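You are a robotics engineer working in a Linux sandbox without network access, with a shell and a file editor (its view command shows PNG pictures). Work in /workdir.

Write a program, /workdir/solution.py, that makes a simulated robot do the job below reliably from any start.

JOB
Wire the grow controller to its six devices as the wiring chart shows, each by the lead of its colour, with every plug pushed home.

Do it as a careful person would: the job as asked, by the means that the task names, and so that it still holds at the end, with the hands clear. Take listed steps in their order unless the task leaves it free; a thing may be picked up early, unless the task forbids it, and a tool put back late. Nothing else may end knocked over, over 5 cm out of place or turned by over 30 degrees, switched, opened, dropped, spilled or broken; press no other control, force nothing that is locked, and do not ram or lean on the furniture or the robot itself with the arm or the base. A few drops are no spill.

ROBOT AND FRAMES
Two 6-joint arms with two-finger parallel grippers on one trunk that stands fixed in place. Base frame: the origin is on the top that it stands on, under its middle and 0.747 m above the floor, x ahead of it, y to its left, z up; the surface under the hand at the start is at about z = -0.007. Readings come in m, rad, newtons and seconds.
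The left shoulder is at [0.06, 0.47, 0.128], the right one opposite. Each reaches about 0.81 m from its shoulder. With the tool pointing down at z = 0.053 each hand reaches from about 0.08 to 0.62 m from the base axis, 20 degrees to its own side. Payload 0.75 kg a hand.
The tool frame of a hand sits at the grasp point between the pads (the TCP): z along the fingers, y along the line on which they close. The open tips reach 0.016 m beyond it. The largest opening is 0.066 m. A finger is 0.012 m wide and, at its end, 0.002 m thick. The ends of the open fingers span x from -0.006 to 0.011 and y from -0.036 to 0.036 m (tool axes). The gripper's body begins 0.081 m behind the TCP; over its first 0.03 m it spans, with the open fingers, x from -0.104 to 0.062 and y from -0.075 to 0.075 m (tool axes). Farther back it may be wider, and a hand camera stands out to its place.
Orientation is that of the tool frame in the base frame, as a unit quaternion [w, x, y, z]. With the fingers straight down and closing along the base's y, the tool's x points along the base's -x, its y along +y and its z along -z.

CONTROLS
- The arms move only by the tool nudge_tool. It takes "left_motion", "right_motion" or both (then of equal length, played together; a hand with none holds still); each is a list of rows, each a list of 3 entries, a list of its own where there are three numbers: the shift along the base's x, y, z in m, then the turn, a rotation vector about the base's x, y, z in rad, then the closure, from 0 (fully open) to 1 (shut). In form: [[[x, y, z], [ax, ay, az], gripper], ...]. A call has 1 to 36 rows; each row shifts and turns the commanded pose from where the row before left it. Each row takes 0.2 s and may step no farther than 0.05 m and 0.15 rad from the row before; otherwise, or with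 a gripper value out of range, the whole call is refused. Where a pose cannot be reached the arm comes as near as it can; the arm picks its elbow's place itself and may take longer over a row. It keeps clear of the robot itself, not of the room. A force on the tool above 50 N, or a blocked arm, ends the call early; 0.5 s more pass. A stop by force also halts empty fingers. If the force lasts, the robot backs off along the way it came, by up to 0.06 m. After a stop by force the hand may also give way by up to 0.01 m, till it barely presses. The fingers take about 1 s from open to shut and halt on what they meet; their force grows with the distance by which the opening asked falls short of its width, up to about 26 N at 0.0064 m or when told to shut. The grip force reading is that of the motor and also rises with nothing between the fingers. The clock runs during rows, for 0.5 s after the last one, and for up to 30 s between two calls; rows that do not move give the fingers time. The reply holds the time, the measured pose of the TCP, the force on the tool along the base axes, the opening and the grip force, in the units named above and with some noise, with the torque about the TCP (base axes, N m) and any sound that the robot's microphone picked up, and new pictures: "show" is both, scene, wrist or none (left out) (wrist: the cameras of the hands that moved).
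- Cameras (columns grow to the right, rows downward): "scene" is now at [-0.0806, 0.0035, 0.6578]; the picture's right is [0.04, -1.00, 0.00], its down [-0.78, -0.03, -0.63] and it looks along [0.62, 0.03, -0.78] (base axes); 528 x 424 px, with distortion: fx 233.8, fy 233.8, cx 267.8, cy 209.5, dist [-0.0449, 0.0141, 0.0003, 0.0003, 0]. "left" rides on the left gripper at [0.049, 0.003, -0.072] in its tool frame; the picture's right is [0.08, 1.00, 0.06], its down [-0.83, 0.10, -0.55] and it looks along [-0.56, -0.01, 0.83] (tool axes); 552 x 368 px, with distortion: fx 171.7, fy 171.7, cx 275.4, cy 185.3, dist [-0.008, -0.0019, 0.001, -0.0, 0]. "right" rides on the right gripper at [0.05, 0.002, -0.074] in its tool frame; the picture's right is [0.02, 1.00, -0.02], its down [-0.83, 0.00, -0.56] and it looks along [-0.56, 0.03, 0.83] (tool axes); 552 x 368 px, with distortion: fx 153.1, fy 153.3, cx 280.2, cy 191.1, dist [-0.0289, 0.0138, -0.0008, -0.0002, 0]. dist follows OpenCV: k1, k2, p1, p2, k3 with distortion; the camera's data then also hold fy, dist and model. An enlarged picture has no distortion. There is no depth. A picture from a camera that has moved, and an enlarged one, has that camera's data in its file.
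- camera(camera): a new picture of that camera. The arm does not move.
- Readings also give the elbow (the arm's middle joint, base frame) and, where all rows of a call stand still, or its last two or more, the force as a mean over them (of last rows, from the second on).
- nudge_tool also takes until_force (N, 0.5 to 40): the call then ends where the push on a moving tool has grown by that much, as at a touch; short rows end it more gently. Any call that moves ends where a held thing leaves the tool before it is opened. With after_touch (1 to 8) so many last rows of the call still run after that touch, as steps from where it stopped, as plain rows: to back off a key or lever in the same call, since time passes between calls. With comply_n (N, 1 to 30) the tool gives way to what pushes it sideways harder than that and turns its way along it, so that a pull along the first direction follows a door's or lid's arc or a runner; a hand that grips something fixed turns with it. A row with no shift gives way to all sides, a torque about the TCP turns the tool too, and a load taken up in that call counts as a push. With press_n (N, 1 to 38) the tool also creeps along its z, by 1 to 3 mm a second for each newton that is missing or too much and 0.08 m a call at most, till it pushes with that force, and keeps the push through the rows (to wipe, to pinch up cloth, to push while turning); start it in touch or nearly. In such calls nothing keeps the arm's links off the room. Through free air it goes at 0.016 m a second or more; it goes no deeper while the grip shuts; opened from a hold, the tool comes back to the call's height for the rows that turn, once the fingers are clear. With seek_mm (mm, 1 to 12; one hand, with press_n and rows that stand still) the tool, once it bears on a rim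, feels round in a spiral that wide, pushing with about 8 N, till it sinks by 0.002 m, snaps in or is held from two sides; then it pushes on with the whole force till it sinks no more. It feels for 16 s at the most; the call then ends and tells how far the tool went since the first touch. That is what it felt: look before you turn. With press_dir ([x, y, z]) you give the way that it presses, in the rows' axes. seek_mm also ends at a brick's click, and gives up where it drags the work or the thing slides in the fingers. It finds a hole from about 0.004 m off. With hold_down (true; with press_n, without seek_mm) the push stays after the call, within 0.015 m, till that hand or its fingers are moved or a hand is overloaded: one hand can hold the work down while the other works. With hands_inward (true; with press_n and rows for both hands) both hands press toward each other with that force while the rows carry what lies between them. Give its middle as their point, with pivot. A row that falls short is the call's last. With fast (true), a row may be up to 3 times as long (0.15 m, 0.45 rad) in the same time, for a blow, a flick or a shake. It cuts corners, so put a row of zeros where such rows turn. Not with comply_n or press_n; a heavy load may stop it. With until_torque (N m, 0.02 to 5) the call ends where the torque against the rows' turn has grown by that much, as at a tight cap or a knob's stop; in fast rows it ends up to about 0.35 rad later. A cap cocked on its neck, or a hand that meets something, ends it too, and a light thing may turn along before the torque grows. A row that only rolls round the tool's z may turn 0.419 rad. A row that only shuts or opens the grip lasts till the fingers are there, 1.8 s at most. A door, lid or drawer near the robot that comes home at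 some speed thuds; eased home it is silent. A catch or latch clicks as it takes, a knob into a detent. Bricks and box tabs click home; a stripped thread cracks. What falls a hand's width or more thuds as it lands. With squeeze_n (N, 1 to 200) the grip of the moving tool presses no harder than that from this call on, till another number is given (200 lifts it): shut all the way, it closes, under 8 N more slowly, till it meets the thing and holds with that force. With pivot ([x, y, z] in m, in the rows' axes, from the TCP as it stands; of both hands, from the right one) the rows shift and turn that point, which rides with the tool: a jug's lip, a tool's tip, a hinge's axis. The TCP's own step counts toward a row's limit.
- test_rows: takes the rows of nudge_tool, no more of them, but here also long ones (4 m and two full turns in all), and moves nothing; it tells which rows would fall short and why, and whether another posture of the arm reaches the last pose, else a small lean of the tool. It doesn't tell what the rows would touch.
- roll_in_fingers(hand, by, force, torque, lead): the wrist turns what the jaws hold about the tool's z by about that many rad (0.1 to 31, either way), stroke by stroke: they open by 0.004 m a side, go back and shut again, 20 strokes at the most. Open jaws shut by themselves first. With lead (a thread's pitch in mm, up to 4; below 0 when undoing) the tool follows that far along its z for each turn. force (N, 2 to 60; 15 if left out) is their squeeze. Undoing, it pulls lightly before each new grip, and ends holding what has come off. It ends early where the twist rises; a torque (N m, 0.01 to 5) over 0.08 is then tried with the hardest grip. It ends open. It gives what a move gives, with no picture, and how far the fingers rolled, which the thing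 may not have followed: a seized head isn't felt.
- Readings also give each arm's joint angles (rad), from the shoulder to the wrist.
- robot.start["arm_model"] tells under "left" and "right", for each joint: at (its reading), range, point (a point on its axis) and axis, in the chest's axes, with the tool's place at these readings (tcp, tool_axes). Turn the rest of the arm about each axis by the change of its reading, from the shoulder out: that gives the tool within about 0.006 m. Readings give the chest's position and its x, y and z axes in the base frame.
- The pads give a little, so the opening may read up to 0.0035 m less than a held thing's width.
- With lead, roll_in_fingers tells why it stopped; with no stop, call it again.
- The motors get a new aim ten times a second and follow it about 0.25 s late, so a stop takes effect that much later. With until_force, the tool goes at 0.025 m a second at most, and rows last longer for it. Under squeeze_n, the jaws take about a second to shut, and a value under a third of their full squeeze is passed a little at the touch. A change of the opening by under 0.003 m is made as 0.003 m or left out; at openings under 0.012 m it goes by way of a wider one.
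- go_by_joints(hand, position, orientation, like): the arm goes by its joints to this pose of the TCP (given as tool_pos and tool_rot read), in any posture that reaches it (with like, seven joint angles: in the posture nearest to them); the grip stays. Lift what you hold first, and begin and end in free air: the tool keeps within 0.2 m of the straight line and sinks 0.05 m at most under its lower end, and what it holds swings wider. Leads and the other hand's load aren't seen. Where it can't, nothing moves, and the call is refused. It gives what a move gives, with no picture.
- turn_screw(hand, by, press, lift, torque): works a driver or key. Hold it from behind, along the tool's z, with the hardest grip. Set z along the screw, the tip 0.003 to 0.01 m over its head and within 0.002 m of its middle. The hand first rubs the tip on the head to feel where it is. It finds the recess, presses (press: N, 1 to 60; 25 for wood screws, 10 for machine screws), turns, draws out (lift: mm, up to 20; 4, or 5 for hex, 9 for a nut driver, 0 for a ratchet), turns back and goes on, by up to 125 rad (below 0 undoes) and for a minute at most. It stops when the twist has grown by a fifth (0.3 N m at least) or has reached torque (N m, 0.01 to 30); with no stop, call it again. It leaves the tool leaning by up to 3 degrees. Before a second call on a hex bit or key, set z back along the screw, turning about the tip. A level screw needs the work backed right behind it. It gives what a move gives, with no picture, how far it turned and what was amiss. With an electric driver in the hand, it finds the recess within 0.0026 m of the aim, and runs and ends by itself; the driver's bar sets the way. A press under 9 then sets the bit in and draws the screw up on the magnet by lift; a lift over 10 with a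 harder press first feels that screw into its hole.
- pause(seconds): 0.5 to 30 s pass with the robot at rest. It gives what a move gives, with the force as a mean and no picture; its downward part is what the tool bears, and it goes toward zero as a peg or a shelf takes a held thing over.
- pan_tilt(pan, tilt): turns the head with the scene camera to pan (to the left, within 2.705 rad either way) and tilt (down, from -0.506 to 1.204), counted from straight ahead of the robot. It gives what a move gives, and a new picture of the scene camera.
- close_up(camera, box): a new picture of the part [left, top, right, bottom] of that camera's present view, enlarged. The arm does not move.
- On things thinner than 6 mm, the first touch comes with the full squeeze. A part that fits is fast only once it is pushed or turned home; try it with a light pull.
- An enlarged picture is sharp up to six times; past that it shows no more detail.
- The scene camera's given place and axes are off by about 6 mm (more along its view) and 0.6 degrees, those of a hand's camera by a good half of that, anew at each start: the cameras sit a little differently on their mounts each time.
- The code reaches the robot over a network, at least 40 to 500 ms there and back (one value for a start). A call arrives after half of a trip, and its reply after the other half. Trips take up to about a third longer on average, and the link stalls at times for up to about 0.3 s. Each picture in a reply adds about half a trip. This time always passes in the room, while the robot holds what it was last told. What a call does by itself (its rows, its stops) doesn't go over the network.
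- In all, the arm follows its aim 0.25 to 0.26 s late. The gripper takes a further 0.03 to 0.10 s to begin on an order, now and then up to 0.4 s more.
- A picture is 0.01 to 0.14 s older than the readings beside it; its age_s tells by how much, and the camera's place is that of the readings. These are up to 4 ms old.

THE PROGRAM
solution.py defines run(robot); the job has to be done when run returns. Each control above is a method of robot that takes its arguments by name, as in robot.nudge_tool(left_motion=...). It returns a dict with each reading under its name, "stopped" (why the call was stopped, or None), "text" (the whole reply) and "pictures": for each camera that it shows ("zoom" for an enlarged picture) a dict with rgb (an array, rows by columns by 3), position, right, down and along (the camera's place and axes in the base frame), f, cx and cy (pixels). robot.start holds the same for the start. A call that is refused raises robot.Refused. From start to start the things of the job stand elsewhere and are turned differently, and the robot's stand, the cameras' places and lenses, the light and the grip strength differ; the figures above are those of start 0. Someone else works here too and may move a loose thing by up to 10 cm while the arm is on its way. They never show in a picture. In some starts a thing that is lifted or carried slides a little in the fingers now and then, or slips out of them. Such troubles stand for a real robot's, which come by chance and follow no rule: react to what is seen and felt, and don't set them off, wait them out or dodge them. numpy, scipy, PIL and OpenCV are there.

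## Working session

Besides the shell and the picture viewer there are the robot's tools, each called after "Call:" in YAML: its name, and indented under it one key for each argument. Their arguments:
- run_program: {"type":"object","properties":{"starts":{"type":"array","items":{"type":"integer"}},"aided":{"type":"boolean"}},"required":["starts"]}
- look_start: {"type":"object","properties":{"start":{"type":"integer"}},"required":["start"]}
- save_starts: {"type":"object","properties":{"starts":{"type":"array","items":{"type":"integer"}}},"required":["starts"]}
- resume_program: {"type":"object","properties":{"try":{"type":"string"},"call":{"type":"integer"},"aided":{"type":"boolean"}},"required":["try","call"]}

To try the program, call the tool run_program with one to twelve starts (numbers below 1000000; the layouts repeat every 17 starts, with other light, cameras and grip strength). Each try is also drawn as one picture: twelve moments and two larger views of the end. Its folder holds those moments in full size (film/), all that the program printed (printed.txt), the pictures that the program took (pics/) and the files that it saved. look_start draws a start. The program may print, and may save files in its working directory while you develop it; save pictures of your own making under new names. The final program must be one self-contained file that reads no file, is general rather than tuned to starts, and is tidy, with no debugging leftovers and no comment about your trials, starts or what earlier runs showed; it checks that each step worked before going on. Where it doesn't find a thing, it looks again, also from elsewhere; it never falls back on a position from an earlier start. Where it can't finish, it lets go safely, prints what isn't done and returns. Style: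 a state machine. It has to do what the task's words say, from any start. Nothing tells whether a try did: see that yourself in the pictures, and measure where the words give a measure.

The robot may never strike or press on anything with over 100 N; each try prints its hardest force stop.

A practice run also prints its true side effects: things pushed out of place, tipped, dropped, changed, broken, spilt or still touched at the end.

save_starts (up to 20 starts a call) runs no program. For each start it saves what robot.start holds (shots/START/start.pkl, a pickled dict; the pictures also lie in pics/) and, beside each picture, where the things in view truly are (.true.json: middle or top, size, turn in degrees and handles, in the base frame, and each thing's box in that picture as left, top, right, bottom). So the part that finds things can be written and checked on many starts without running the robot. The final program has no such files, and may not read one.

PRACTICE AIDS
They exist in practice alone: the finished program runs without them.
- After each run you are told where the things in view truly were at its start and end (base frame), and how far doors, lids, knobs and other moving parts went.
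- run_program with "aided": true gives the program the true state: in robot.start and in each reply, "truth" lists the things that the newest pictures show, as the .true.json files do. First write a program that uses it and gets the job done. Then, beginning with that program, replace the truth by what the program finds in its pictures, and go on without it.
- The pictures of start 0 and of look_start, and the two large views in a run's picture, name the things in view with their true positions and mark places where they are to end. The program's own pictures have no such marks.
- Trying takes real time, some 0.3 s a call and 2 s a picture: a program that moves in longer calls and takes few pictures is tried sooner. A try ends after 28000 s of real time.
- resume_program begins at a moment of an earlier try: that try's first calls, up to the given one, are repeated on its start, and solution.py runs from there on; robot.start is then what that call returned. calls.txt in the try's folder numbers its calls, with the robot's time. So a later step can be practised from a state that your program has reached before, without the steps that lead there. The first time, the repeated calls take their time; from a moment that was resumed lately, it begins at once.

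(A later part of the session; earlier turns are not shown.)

View /workdir/dev/m.png

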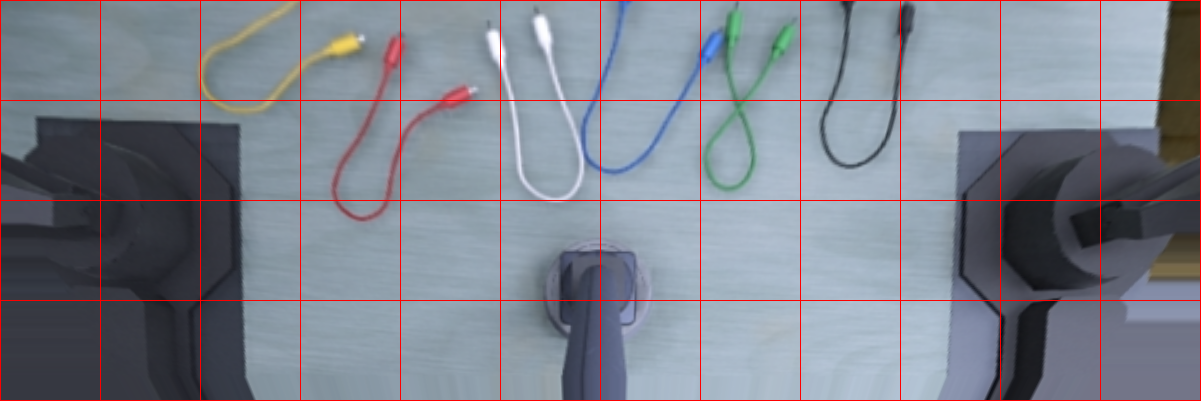

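```bash
cd /workdir && wc -l src/*.py dev/*.py && cat src/10_base.py src/20_rack.py
```

```text
   160 src/10_base.py
   140 src/20_rack.py
    46 src/25_chart.py
   215 src/30_arm.py
    36 src/35_room.py
   122 src/40_calibration.py
   196 src/50_plugs.py
    64 src/55_leads.py
   213 src/60_plan.py
   374 src/70_job.py
    15 dev/aid.py
    23 dev/an1.py
    39 dev/base0.py
    26 dev/common.py
    19 dev/e_cal.py
    41 dev/e_ins.py
    26 dev/e_job.py
    41 dev/e_push.py
    17 dev/e_rep.py
    24 dev/fing.py
    34 dev/fing2.py
    37 dev/fit.py
    39 dev/geo.py
    56 dev/harness.py
    18 dev/kin0.py
    12 dev/mont.py
     8 dev/ov.py
    14 dev/plot.py
    37 dev/rack0.py
    95 dev/sfm.py
    11 dev/snaps.py
    21 dev/sum.py
    11 dev/t_any.py
     5 dev/t_chart.py
    34 dev/t_col.py
    20 dev/t_dim.py
    16 dev/t_head.py
    18 dev/t_hov.py
    17 dev/t_rack.py
    25 dev/t_rack2.py
    13 dev/t_rack3.py
     7 dev/t_top.py
  2385 total
"""Wire the grow controller to its six devices as the wiring chart shows.

The head camera finds the sockets and reads the chart. Each arm then calibrates itself on
the sockets with its hand camera. A state machine takes the plugs one by one from the table
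to their sockets, checks every step by eye or by feel, and inspects all twelve at the end.
"""
from dataclasses import dataclass, replace
from itertools import islice, permutations

import cv2
import numpy as np
from scipy import ndimage
from scipy.optimize import least_squares, linear_sum_assignment, minimize
from scipy.spatial.distance import cdist
from scipy.spatial.transform import Rotation

UP = np.array([0.0, 0.0, 1.0])
DEG = np.pi / 180
MM = 0.001


class Trouble(Exception):
    """A step did not work; the state machine decides how to go on."""


# ---------------------------------------------------------------- geometry and pictures

def unit(v):
    return v / np.linalg.norm(v, axis=-1, keepdims=True)


def turn(rotvec):
    return Rotation.from_rotvec(rotvec).as_matrix()


def turn_between(a, b):
    """The rotation vector that takes orientation a to orientation b."""
    return Rotation.from_matrix(b @ a.T).as_rotvec()


def wrap(angle):
    return (angle + np.pi) % (2 * np.pi) - np.pi


def level(heading):
    return np.stack([np.cos(heading), np.sin(heading), np.zeros_like(heading)], axis=-1)


def hand_axes(heading, tilt, roll=0.0):
    """Fingers down, leaning ahead by tilt and rolled about the heading."""
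    return (turn(UP * heading) @ turn([roll, 0, 0]) @ turn([0, -tilt, 0])
            @ np.diag([-1.0, 1.0, -1.0]))


def plane_grid(origin, down, right, rows, columns, step):
    """Points of a plane, as an image: rows and columns are (from, to) along its two axes."""
    a = np.arange(rows[0], rows[1] + step / 2, step)
    b = np.arange(columns[0], columns[1] + step / 2, step)
    return origin + a[:, None, None] * np.asarray(down) + b[None, :, None] * np.asarray(right)


def blur(image, sigma):
    return cv2.GaussianBlur(np.ascontiguousarray(image, np.float32), (0, 0), sigma)


def disc(radius):
    size = 2 * int(round(radius)) + 1
    return cv2.getStructuringElement(cv2.MORPH_ELLIPSE, (size, size))


def peak_of(score):
    return np.unravel_index(np.argmax(score), score.shape)


class View:
    """An undistorted picture with the place and the axes of its camera."""

    def __init__(self, picture):
        self.rgb = picture["rgb"]
        self.f = picture["f"]
        self.centre = np.array([picture["cx"], picture["cy"]]) - 0.5
        self.read_place = np.array(picture["position"], float)
        axes = np.column_stack([picture[name] for name in ("right", "down", "along")])
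        self.read_axes = Rotation.from_matrix(axes).as_matrix()
        self.place, self.axes = self.read_place, self.read_axes
        self.joints = self.opening = None

    def project(self, points):
        local = (points - self.place) @ self.axes
        return self.centre + self.f * local[..., :2] / np.maximum(local[..., 2:], 1e-4)

    def pixel_at(self, point):
        return np.linalg.norm(point - self.place) / self.f

    def margin(self, points):
        """How many pixels the points lie inside the picture; below zero outside."""
        pixels = self.project(points)
        return np.minimum(pixels, np.array(self.rgb.shape[1::-1]) - 1 - pixels).min(-1)

    def sample(self, points, image=None):
        """The picture, or an image made from it, at a two-dimensional array of points."""
        image = self.rgb.astype(np.float32) if image is None else image
        pixels = np.clip(self.project(points), -9, 9999).astype(np.float32)
        return cv2.remap(image, pixels, None, cv2.INTER_LINEAR, borderMode=cv2.BORDER_REPLICATE)

    def values(self, points, image):
        """A one-channel image made from the picture, at any points; zero outside."""
        return ndimage.map_coordinates(image, np.moveaxis(self.project(points), -1, 0)[::-1], order=1)


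def mosaic(views, points):
    """The points' colours, each from the view that holds it best, and where any view does."""
    image = np.zeros(points.shape, np.float32)
    best = np.zeros(points.shape[:2])
    for view in views:
        margin = view.margin(points)
        better = margin > best
        image[better] = view.sample(points)[better]
        best[better] = margin[better]
    return image, best > 0


def close_up(robot, camera, direction, half_width):
    """An enlarged picture round a direction (camera axes), half_width wide as a tangent."""
    lens = robot.start["pictures"][camera]
    size = np.array(lens["rgb"].shape[1::-1], float)
    flat = direction[:2] / max(direction[2], 0.2 * np.linalg.norm(direction))
    k1, k2 = lens["dist"][:2] if "dist" in lens else (0.0, 0.0)
    square = min(flat @ flat, 2.0)
    middle = [lens["cx"], lens["cy"]] + lens["f"] * flat * (1 + k1 * square + k2 * square ** 2)
    half = min(half_width * lens["f"], size[0] / 2) * size / size[0]
    middle = np.clip(middle, half, size - half)
    box = [float(value) for value in np.r_[middle - half, middle + half]]
    return View(robot.close_up(camera=camera, box=box)["pictures"]["zoom"])


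class Head:
    """The scene camera, with the correction of its pose that calibration finds."""

    def __init__(self, robot):
        self.robot = robot
        self.error = np.zeros(6)
        self.view = None

    def aim(self, pan, tilt):
        self.view = View(self.robot.pan_tilt(pan=pan, tilt=tilt)["pictures"]["scene"])

    def camera_pose(self, view, error):
        return view.read_place + view.read_axes @ error[3:], view.read_axes @ turn(error[:3])

    def correct(self, view):
        view.place, view.axes = self.camera_pose(view, self.error)
        return view

    def look(self, point, half_width):
        self.correct(self.view)
        direction = (point - self.view.place) @ self.view.axes
        return self.correct(close_up(self.robot, "scene", direction, half_width))


# ---------------------------------------------------------------- the rack and the chart

SOCKET_HEIGHT = 0.040                   # of a socket's axis over the table
HOLE_RADII = (0.0021, 0.0031)           # for thin pins and for thick pins
BOARD_LIP = 0.010                       # the board stands out so far before the faces
RACK_HALF_LENGTH = 0.39
NOMINAL_PITCH = 0.032                   # of the ports; rack and plugs share one scale
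DEVICE_HEIGHT = 0.121                   # of the tallest one, over the table
CHART_FOOT = (0.135, 0.060)             # behind the faces, and over the sockets
CHART_LEAN = 28 * DEG


class Rack:
    """Sockets 0 to 5 are the controller's and 6 to 11 the devices', each from left to right.

    shape: the controller's middle, the heading into the sockets, their pitch, and for each
    device's socket how far it lies behind, left of and above that middle.
    """

    def __init__(self, shape):
        self.shape = np.array(shape, float)
        self.centre, self.heading, self.pitch = self.shape[:3], self.shape[3], self.shape[4]
        self.scale = self.pitch / NOMINAL_PITCH
        self.axes = turn(UP * self.heading)
        self.inward, self.left = self.axes[:, 0], self.axes[:, 1]
        ports = np.outer(2.5 - np.arange(6), [0, self.pitch, 0])
        self.sockets = self.centre + np.vstack([ports, self.shape[5:].reshape(6, 3)]) @ self.axes.T

    def local(self, points):
        return (points - self.centre) @ self.axes

    def point(self, before, left, above):
        return self.centre + self.axes @ [-before, left, above]


def hole_score(grey, step, radius):
    """How much darker a disc round each pixel is than nearly all of its rim."""
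    smooth = blur(grey, max(0.3 * MM / step, 0.6))
    core = disc(0.6 * radius / step).astype(np.float32)
    inside = cv2.filter2D(smooth, -1, core / core.sum())
    reach = (radius + 0.3 * MM) / step
    rim = [ndimage.shift(smooth, (reach * np.sin(a), reach * np.cos(a)), order=1, mode="nearest")
           for a in np.arange(12) * np.pi / 6]
    return np.sort(rim, axis=0)[:3].mean(0) - inside


def log_grey(rgb):
    return np.log(rgb.mean(-1) + 20.0)


def fit_hole(view, rack, guess, radius):
    """The middle and radius of the hole at guess on the face plane, or None if none is there."""
    angles = np.arange(36) * np.pi / 18
    spokes = np.outer(np.cos(angles), rack.left) + np.outer(np.sin(angles), UP)
    radii = np.linspace(0.3, 1.7, 57) * radius
    basis = np.column_stack([np.cos(angles), np.sin(angles), np.ones(36)])
    grey = view.rgb.mean(-1, dtype=np.float32)
    centre = guess
    for _ in range(3):
        points = centre + radii[None, :, None] * spokes[:, None]
        if view.margin(points).min() < 0:
            return None
        rise = ndimage.gaussian_filter(view.sample(points, grey), (0.7, 2.0), order=(0, 1),
                                       mode=("wrap", "nearest"))
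        edge = radii[rise.argmax(1)]
        weight = np.ones(36)
        for tolerance in (0.3, 0.2, 0.1, 0.07):
            fit = np.linalg.lstsq(basis * weight[:, None], edge * weight, rcond=None)[0]
            miss = np.abs(basis @ fit - edge) / radius
            weight = 1 / (1 + (miss / tolerance) ** 2)
        centre = centre + fit[0] * rack.left + fit[1] * UP
    if np.mean(miss < 0.13) < 0.7 or not 0.7 < fit[2] / radius < 1.35:
        return None
    return centre, fit[2]


def find_hole(view, rack, guess, radius, reach):
    """The hole within reach of guess on the face plane, or None."""
    step, span = 0.25 * MM, reach + 2 * radius
    grid = plane_grid(guess, -UP, -rack.left, (-span, span), (-span, span), step)
    score = hole_score(log_grey(view.sample(grid)), step, radius)
    score[(np.linalg.norm(grid - guess, axis=2) > reach) | (view.margin(grid) < 3)] = 0
    found = fit_hole(view, rack, grid[peak_of(score)], radius) if score.max() > 0.06 else None
    return found[0] if found else None


def find_port_row(views, around):
    """Six dark dots in an even row at socket height, from left to right, or None."""
    step = 0.5 * MM
    grid = plane_grid(around, [-1, 0, 0], [0, -1, 0], (-0.2, 0.2), (-0.24, 0.24), step)
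    top, seen = mosaic(views, grid)
    grey = blur(log_grey(top), 1.0)
    ring = cv2.circle(np.zeros((21, 21), np.uint8), (10, 10), 10, 1)
    score = np.where(seen, cv2.erode(grey, ring) - grey, 0)
    peaks = (score == ndimage.maximum_filter(score, 11)) & (score > 0.25)
    dots, strength = grid[peaks], score[peaks]
    best, best_strength = None, 0.0
    for first in dots:
        for span in dots - first:
            if span[1] < -0.1 and 0.125 < np.linalg.norm(span) < 0.19:
                even = first + np.outer(np.arange(6) / 5, span)
                distance = np.linalg.norm(even[:, None] - dots, axis=2)
                nearest = distance.argmin(1)
                if distance.min(1).max() < 2.5 * MM and strength[nearest].sum() > best_strength:
                    best, best_strength = dots[nearest], strength[nearest].sum()
    return best


def find_sockets(views, row):
    """The rack and its holes' radii, from the controller's row and views of the whole front."""
    stride = np.polyfit(np.arange(6), row, 1)[0]
    shape = np.r_[row.mean(0), np.arctan2(stride[0], -stride[1]), np.linalg.norm(stride)]
    rack = Rack(np.r_[shape, np.zeros(18)])
    step = 0.3 * MM
    grid = plane_grid(rack.centre, -UP, -rack.left, (-0.011, 0.012),
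                      (-RACK_HALF_LENGTH, RACK_HALF_LENGTH), step)
    front, seen = mosaic(views, grid)
    score = np.max([hole_score(log_grey(front), step, radius) for radius in HOLE_RADII], axis=0)
    local = rack.local(grid)
    score[~seen | (np.abs(local[..., 2] + MM) > 6 * MM)] = 0
    devices = []
    for side in (1, -1):
        free = np.where(side * local[..., 1] > 3.8 * rack.pitch, score, 0)
        for _ in range(3):
            if free.max() < 0.04:
                return None
            devices.append(local[peak_of(free)])
            free[np.abs(local[..., 1] - devices[-1][1]) < 0.05] = 0
    rack = Rack(np.r_[shape, np.ravel(sorted(devices, key=lambda place: -place[1]))])
    radii = []
    for socket in rack.sockets:
        view = max(views, key=lambda v: v.margin(socket))
        fits = [fit_hole(view, rack, socket, radius) for radius in HOLE_RADII]
        if not any(fits):
            return None
        measured = np.mean([fit[1] for fit in fits if fit])
        radii.append(min(HOLE_RADII, key=lambda radius: abs(np.log(radius / measured))))
    return rack, radii
```

```bash
cd /workdir && cat src/25_chart.py src/30_arm.py src/35_room.py src/40_calibration.py
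```

```text
INKS = {"red": (0.75, 0.2, 0.2), "blue": (0.22, 0.35, 0.72), "yellow": (0.92, 0.78, 0.2),
        "green": (0.28, 0.62, 0.3), "black": (0.2, 0.2, 0.2), "white": (0.95, 0.95, 0.95)}


def chart_grid(rack, step):
    upward = np.cos(CHART_LEAN) * UP + np.sin(CHART_LEAN) * rack.inward
    foot = rack.point(-CHART_FOOT[0], 0, CHART_FOOT[1])
    return plane_grid(foot, -upward, -rack.left, (-0.25, -0.01), (-0.23, 0.23), step)


def lines_across(strip, step):
    """The colours of the six lines that cross a strip of the chart, from the left, or None."""
    profile = strip.mean(0)
    paper = ndimage.median_filter(profile, (int(0.03 / step), 1))
    profile = profile / paper
    inked = (profile.min(1) < 0.86) & (np.abs(np.log(paper)).max(1) < 0.25)
    labels, _ = ndimage.label(ndimage.binary_closing(inked, np.ones(int(0.009 / step))))
    runs = [run for (run,) in ndimage.find_objects(labels)
            if 0.005 < (run.stop - run.start) * step < 0.017]
    if len(runs) != 6:
        return None
    columns = [(run.start + run.stop - 1) // 2 for run in runs]
    distance = np.linalg.norm(profile[columns, None] - list(INKS.values()), axis=2)
    lines, inks = linear_sum_assignment(distance ** 2)
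    return [list(INKS)[k] for k in inks] if distance[lines, inks].max() < 0.4 else None


def read_chart(view, rack):
    """For each lead's colour, its socket on the controller and its device's socket, or None."""
    step = 0.5 * MM
    sheet = view.sample(chart_grid(rack, step)) + 1
    middle = sheet[:, sheet.shape[1] // 6:-sheet.shape[1] // 6]
    sheet /= np.percentile(middle, 70, axis=(0, 1))
    labels, _ = ndimage.label((np.ptp(middle, axis=2) > 0.3).sum(1) * step > 0.008)
    if not labels.any():
        return None
    rows = np.flatnonzero(labels == np.argmax(np.bincount(labels)[1:]) + 1)
    orders = []
    for end in (rows, rows[::-1]):
        strips = (sheet[end[k:k + 6]] for k in range(4, len(end) // 5, 2))
        orders.append(next(filter(None, (lines_across(strip, step) for strip in strips)), None))
    if not all(orders):
        return None
    return {colour: (orders[0].index(colour), 6 + orders[1].index(colour)) for colour in INKS}


# ---------------------------------------------------------------- the arms

JOINTS = [0, 1, 3, 4, 5, 6]             # the entries of the readings that are real joints
FULL_OPENING = 0.066
FINGER_END = np.array([0.004, 0.0, 0.0155])     # the middle of the tips' edges, tool frame
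JOINT_FRICTION = np.array([0.003, 0.016, 0.0055, 0.004, 0.005, 0.003])    # rad of command
JOINT_SAG = np.array([0.0, 0.002, -0.01, 0.0, 0.0, 0.0])
JOINT_STIFFNESS = np.array([140.0, 140.0, 330.0, 28.0, 55.0, 10.0])         # N m per rad
MAX_ROWS = 36


class Chain:
    """The kinematics of one arm."""

    def __init__(self, model, chest):
        self.axis = unit(np.array(model["axis"], float)[JOINTS])
        self.point = np.array(model["point"])[JOINTS] + chest
        self.at = np.array(model["at"])[JOINTS]
        self.low, self.high = np.array(model["range"])[JOINTS].T
        self.tcp = np.array(model["tcp"]) + chest
        self.tool_axes = Rotation.from_matrix(np.transpose(model["tool_axes"])).as_matrix()
        self.cross = np.cross(np.eye(3), self.axis[:, None])

    def links(self, joints):
        """The tool's place and axes, and a point on each joint's axis with its direction."""
        angle = (joints - self.at)[:, None, None]
        turns = (np.eye(3) + np.sin(angle) * self.cross
                 + (1 - np.cos(angle)) * self.cross @ self.cross)
        rotation, shift, points, axes = np.eye(3), np.zeros(3), [], []
        for point, axis, own in zip(self.point, self.axis, turns):
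            points.append(rotation @ point + shift)
            axes.append(rotation @ axis)
            rotation = rotation @ own
            shift = points[-1] - rotation @ point
        return (rotation @ self.tcp + shift, rotation @ self.tool_axes,
                np.array(points), np.array(axes))

    def miss(self, joints, place, axes):
        """What is left from these joints to a pose, and how each joint changes the pose."""
        now_place, now_axes, points, directions = self.links(joints)
        jacobian = np.hstack([np.cross(directions, now_place - points), directions]).T
        return np.r_[place - now_place, turn_between(now_axes, axes)], jacobian

    def refine(self, joints, place, axes):
        """Coarsely read joints, brought to agree with the tool's finely read pose."""
        miss, jacobian = self.miss(joints, place, axes)
        weighted = jacobian.T / np.repeat([0.1 * MM, 0.0006], 3) ** 2
        return joints + np.linalg.solve(weighted @ jacobian + np.eye(6) / 0.002 ** 2,
                                        weighted @ miss)

    def solve(self, place, axes, seed):
        """The joints for a pose, or None where it is out of reach."""
        joints = seed.copy()
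        twist = self.links(seed)[1].T @ axes
        joints[5] += (np.arctan2(twist[1, 0] - twist[0, 1], twist[0, 0] + twist[1, 1])
                      * np.sign(self.axis[5] @ self.tool_axes[:, 2]))
        for _ in range(25):
            miss, jacobian = self.miss(joints, place, axes)
            if np.abs(miss).max() < 1e-6:
                joints[5] = wrap(joints[5])
                return joints if self.room(joints) > 0 else None
            step = np.linalg.solve(jacobian.T @ jacobian + 1e-7 * np.eye(6), jacobian.T @ miss)
            joints += step / max(1.0, np.abs(step).max() / 0.4)
        return None

    def room(self, joints):
        return np.minimum(joints - self.low, self.high - joints).min()


def lead_of(joints, senses):
    """How far the command leads joints that turn in these senses, by friction and by sag."""
    lean = np.sin(joints[..., 1:2]) * np.eye(6)[1]
    return senses * (JOINT_FRICTION + 0.005 * lean) + JOINT_SAG - 0.017 * lean


class Arm:
    """One arm with its hand camera. Poses are true ones, as far as calibration knows them.

    error: the joints' offsets, the camera's turn about the fingertips, and shifts of the
    shoulder and of the tool.
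    """

    def __init__(self, robot, side):
        self.robot, self.side = robot, side
        self.sign = 1 if side == "left" else -1
        self.chain = Chain(robot.start["arm_model"][side], robot.start["chest position"])
        self.error = np.zeros(15)
        self.closure = 0.0
        self.snaps = 0
        self.read(robot.start)
        self.command = self.joints.copy()
        camera = View(robot.start["pictures"][side])
        self.read_mount_place = (camera.place - self.chain.tcp) @ self.chain.tool_axes
        self.mount_place = self.read_mount_place
        self.mount_axes = self.chain.tool_axes.T @ camera.axes

    def read(self, reply):
        joints = np.array(reply[f"{self.side}_joint angles"], float)[JOINTS]
        axes = Rotation.from_quat(np.roll(reply[f"{self.side}_tool_rot"], -1)).as_matrix()
        self.joints = self.chain.refine(joints, reply[f"{self.side}_tool_pos"], axes)
        self.opening = reply[f"{self.side}_grip_width"]
        self.snaps += "snap" in str(reply.get("heard", ""))

    def pose_at(self, joints, error):
        place, axes = self.chain.links(joints + error[:6])[:2]
        return place + error[9:12] + axes @ error[12:], axes

    @property
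    def pose(self):
        return self.pose_at(self.joints, self.error)

    def joints_for(self, place, axes, seed=None):
        seed = self.chain.at if seed is None else seed
        joints = self.chain.solve(place - self.error[9:12] - axes @ self.error[12:], axes,
                                  seed + self.error[:6])
        return None if joints is None else joints - self.error[:6]

    def camera_pose(self, view, error):
        place, axes = self.pose_at(view.joints, error)
        twist = turn(error[6:9])
        mount_place = FINGER_END + twist @ (self.mount_place - FINGER_END)
        return place + axes @ mount_place, axes @ twist @ self.mount_axes

    def correct(self, view):
        view.place, view.axes = self.camera_pose(view, self.error)
        return view

    def look(self, point, half_width):
        place, axes = self.pose
        direction = ((point - place) @ axes - self.mount_place) @ self.mount_axes
        view = close_up(self.robot, self.side, direction, half_width)
        axes = view.read_axes @ self.mount_axes.T
        place = view.read_place - axes @ self.read_mount_place
        view.joints = self.joints = self.chain.refine(self.joints, place, axes)
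        view.opening = self.opening
        return self.correct(view)

    def send(self, commands, **options):
        """Plays joint commands as rows; tells why the robot stopped, or None."""
        poses = [self.chain.links(joints)[:2] for joints in [self.command, *commands]]
        rows = []
        for a, b in zip(poses, poses[1:]):
            shift, twist = b[0] - a[0], turn_between(a[1], b[1])
            parts = 1 + int(max(np.linalg.norm(shift) / 0.048, np.linalg.norm(twist) / 0.145))
            rows += [[(shift / parts).tolist(), (twist / parts).tolist(), self.closure]] * parts
        for first in range(0, len(rows), MAX_ROWS):
            motion = {f"{self.side}_motion": rows[first:first + MAX_ROWS]}
            reply = self.robot.nudge_tool(**motion, **options)
            self.read(reply)
            if reply["stopped"]:
                self.command = self.joints.copy()
                return reply["stopped"]
        self.command = commands[-1]
        return None

    def path(self, joints, place, axes, stride):
        """Joints along a straight line to a pose, easing off toward its end."""
        goal = self.joints_for(place, axes)
        if goal is None:
            raise Trouble(f"the {self.side} hand cannot reach there")
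        start, start_axes = self.pose_at(joints, self.error)
        length = max(np.linalg.norm(place - start) / stride, np.abs(goal - joints).max() / 0.11,
                     np.linalg.norm(turn_between(start_axes, axes)) / 0.11)
        speeds = np.r_[np.ones(int(length)), 0.65, 0.3, 0.05]
        path = []
        for part in np.cumsum(speeds) / speeds.sum():
            between = joints + part * (goal - joints)
            straight = self.joints_for(start + part * (place - start),
                                       self.pose_at(between, self.error)[1], between)
            path.append(between if straight is None else straight)
        return path

    def move(self, places, axes=None, stride=0.035, trust=1.0):
        """Moves straight to a place, or through several, with the joints' play made up for.

        Where the arm comes to rest tells where its command lies. trust is how far to go by
        that: 0 for a move that may end in touch with something.
        """
        axes = self.pose[1] if axes is None else axes
        path = [self.joints]
        for place in np.reshape(places, (-1, 3)):
            path += self.path(path[-1], place, axes, stride)
        path = np.array(path[1:])
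        rest = lead_of(self.joints, 0)
        sense = np.clip((self.command - self.joints - rest) / (lead_of(self.joints, 1) - rest), -1, 1)
        senses = []
        for step in np.diff(path, axis=0, prepend=[self.joints]):
            sense = np.clip(sense + step / 0.001, -1, 1)
            senses.append(sense)
        stopped = self.send(path + lead_of(path, np.array(senses)))
        if stopped:
            raise Trouble(f"the {self.side} arm was stopped: {stopped}")
        self.command = self.command + trust * (self.joints - path[-1])

    def push(self, point, direction, force):
        """Bears on what is held with a force through a point, and is slack in all other ways."""
        place, axes = self.chain.links(self.joints + self.error[:6])[:2]
        jacobian = self.chain.miss(self.joints + self.error[:6], place, axes)[1]
        rates = np.linalg.solve(jacobian, np.r_[direction, 0, 0, 0])
        torques = force * jacobian.T @ np.r_[direction, np.cross(point - self.pose[0], direction)]
        senses = np.clip(4 * rates, -1, 1) * np.sign(force)
        goal = self.joints + lead_of(self.joints, senses) + torques / JOINT_STIFFNESS
        rows = 2 + int(np.abs(goal - self.command).max() / 0.03)
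        return self.send(np.linspace(self.command, goal, rows + 1)[1:])

    def open_to(self, opening):
        """Sets the opening for the rows to come."""
        self.closure = float(np.clip(1 - opening / FULL_OPENING, 0, 1))

    def grip(self, opening):
        rows = 1 + int(5 * abs(opening - self.opening) / FULL_OPENING)
        self.open_to(opening)
        return self.send([self.command] * rows)


SIDE_ROOM = 0.60                        # the table reaches so far to either side of the rack's middle
PALM = np.array([(x, y, z) for x in (-0.104, -0.06, -0.02, 0.02, 0.062)
                 for y in (-0.075, -0.04, 0.0, 0.04, 0.075) for z in (-0.081, -0.111)])
LINK_RADIUS = 0.04


def box_distance(points, low, high):
    beyond = np.maximum(low - points, points - high)
    return np.linalg.norm(np.maximum(beyond, 0), axis=-1) + np.minimum(beyond.max(-1), 0)


def clearance(arm, rack, joints):
    """The least gap between the arm, without its fingers, and rack, chart, table and wall."""
    place, axes, pivots, _ = arm.chain.links(joints + arm.error[:6])
    links = np.vstack([np.linspace(pivots[2], pivots[4], 5), (place + 3 * pivots[4]) / 4])
    points = rack.local(np.vstack([place + PALM @ axes.T, links]))
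    devices = box_distance(points, [0, -RACK_HALF_LENGTH, -1],
                           [1, RACK_HALF_LENGTH, DEVICE_HEIGHT - SOCKET_HEIGHT])
    on_chart = (points - [CHART_FOOT[0], 0, CHART_FOOT[1]]) @ turn([0, CHART_LEAN, 0])
    chart = box_distance(on_chart, [-0.02, -0.25, -1], [1, 0.25, 0.32])
    gaps = np.min([devices, chart, points[:, 2] + SOCKET_HEIGHT, SIDE_ROOM - points[:, 1]], axis=0)
    return min(gaps[:len(PALM)].min(), gaps[len(PALM):].min() - LINK_RADIUS)


def reachable(arm, rack, place, axes, gap):
    joints = arm.joints_for(place, axes)
    return (joints is not None and arm.chain.room(joints) > 0.08
            and clearance(arm, rack, joints) > gap)


def within_easy_reach(arm, rack, spots):
    """Whether an arm can take a plug that points at the rack from each of many spots."""
    distance = np.linalg.norm((spots - 0.07 * rack.inward - arm.chain.point[0])[:, :2], axis=1)
    return (distance > 0.17) & (distance < 0.56)


# ---------------------------------------------------------------- calibration

ARM_DOUBT = np.r_[np.array([1.5, 1.5, 1.5, 3, 3, 3]) * DEG, [0.5 * DEG] * 3, [0.7 * MM] * 6]
HEAD_DOUBT = np.r_[[0.6 * DEG] * 3, 5 * MM, 5 * MM, 10 * MM]
RACK_DOUBT = np.r_[0.05, 0.05, 0.02, 0.1, 0.005, np.tile([0.7 * MM, 0.02, 3 * MM], 6)]


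def finger_edges(opening):
    """The outline of both fingertips (tool frame) as edges that have the finger on their right."""
    edges = []
    for side in (1, -1):
        near = FINGER_END + [0.005, side * opening / 2, 0]
        far, outer = near - [0.0098, 0, 0], near + [0, side * 0.002, 0]
        outline = [(far + 0.022 * np.array([-0.1, 0, -1]), far), (far, near),
                   (outer, outer + 0.018 * np.array([0.28, side * 0.27, -1]))]
        edges += [edge[::side] for edge in outline]
    return np.array(edges)


def hidden_by_hand(arm, view, points, margin):
    """Whether the fingers or the palm, grown by margin, stand between the camera and points."""
    place, axes = arm.pose_at(view.joints, arm.error)
    ahead = (points - place) @ axes - arm.mount_place
    hidden = np.zeros(points.shape[:-1], bool)
    for x in (-0.004, 0.003, 0.009, 0.015):
        part = (x - arm.mount_place[0]) / np.minimum(ahead[..., :1], -1e-6)
        _, y, z = np.moveaxis(arm.mount_place + part * ahead, -1, 0)
        up, out = FINGER_END[2] - z, np.abs(y) - view.opening / 2
        finger = ((up > max(0, (x - 0.009) / 0.28) - margin) & (out > -margin)
                  & (out < 0.002 + 0.3 * up + margin))
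        hidden |= (part[..., 0] < 1) & (finger | (up > 0.06))
    return hidden


def locate_camera(arm, views):
    """Corrects the camera's place on the hand so that the fingers' outline fits the views."""
    def contrast(shifts, greys, gap):
        total = 0
        for view, grey in zip(views, greys):
            place, axes = arm.pose_at(view.joints, arm.error)
            edges = place + finger_edges(view.opening) @ axes.T
            along = unit(np.diff(view.project(edges), axis=1)[:, 0])
            inward = np.tile(along[:, ::-1] * [-1, 1], (10, 1))
            points = np.linspace(edges[:, 0], edges[:, 1], 12)[1:-1].reshape(-1, 3)
            pixels = view.project(points - (shifts * MM @ axes.T)[:, None])
            outside, inside = (
                ndimage.map_coordinates(grey, (pixels + way * inward).T[::-1], order=1,
                                        mode="nearest") for way in (-gap, gap))
            total += np.tanh(outside - inside).mean(0) / len(views)
        return total

    logs = [np.log(view.rgb.max(2) + 15.0) for view in views]
    coarse, fine = [blur(log, 3) for log in logs], [blur(log, 1.2) for log in logs]
    shifts = np.mgrid[-12:13, -9:10, -14:15].reshape(3, -1).T
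    start = shifts[contrast(shifts, coarse, 4).argmax()]
    fit = minimize(lambda shift: -contrast(shift[None], fine, 1.5)[0], start, method="Nelder-Mead",
                   options={"initial_simplex": start + 0.7 * np.eye(4, 3), "xatol": 0.02})
    if -fit.fun < 0.2:
        raise Trouble(f"the {arm.side} camera does not show the fingers")
    arm.mount_place = arm.mount_place + fit.x * MM


class Calibration:
    """Fits the rack and the errors of head and arms to all sightings of the sockets."""

    def __init__(self, head, arms, rack, radii):
        self.eyes, self.rack, self.radii = [head, *arms], rack, radii
        self.doubt = np.r_[HEAD_DOUBT, ARM_DOUBT, ARM_DOUBT, RACK_DOUBT]
        self.first_shape = rack.shape
        self.state = np.zeros(len(self.doubt))
        self.sightings = []

    def add(self, eye, view, holes):
        """holes: for some sockets, a point on the ray along which the view shows it."""
        if holes:
            rays = unit((np.array(list(holes.values())) - view.place) @ view.axes)
            self.sightings.append((eye, view, list(holes), rays))

    def sight(self, eye, view, reach, sockets=range(12)):
        """Adds the sockets that a view shows near their expected places; tells how many."""
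        holes = {}
        for number in sockets:
            socket = self.rack.sockets[number]
            facing = unit(socket - view.place) @ self.rack.inward
            pixels = self.radii[number] * view.f * facing / np.linalg.norm(socket - view.place)
            if (view.margin(socket) < 8 or pixels < 1.5 or facing < 0.35
                    or isinstance(eye, Arm) and hidden_by_hand(eye, view, socket, 4 * MM)):
                continue
            hole = find_hole(view, self.rack, socket, self.radii[number], reach)
            if hole is not None:
                holes[number] = hole
        self.add(eye, view, holes)
        return len(holes)

    def unpack(self, state):
        *errors, shape = np.split(state * self.doubt, [6, 21, 36])
        return dict(zip(self.eyes, errors)), Rack(self.first_shape + shape)

    def misses(self, state):
        """By how much each sighting's ray misses its socket, in units of the usual scatter."""
        errors, rack = self.unpack(state)
        misses = []
        for eye, view, sockets, rays in self.sightings:
            place, axes = eye.camera_pose(view, errors[eye])
            local = (rack.sockets[sockets] - place) @ axes
            scatter = np.hypot(0.2 * MM, 0.25 * local[:, 2:] / view.f)
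            misses.append(np.cross(local, rays) / scatter)
        return np.vstack(misses)

    def solve(self):
        def residuals(state):
            misses = self.misses(state)
            tamed = misses / (1 + (misses ** 2).sum(1, keepdims=True) / 9) ** 0.25
            return np.r_[tamed.ravel(), state]

        self.state = least_squares(residuals, self.state, method="lm", ftol=1e-4).x
        errors, self.rack = self.unpack(self.state)
        for eye, error in errors.items():
            eye.error = error
        return np.median(np.linalg.norm(self.misses(self.state), axis=1))
```

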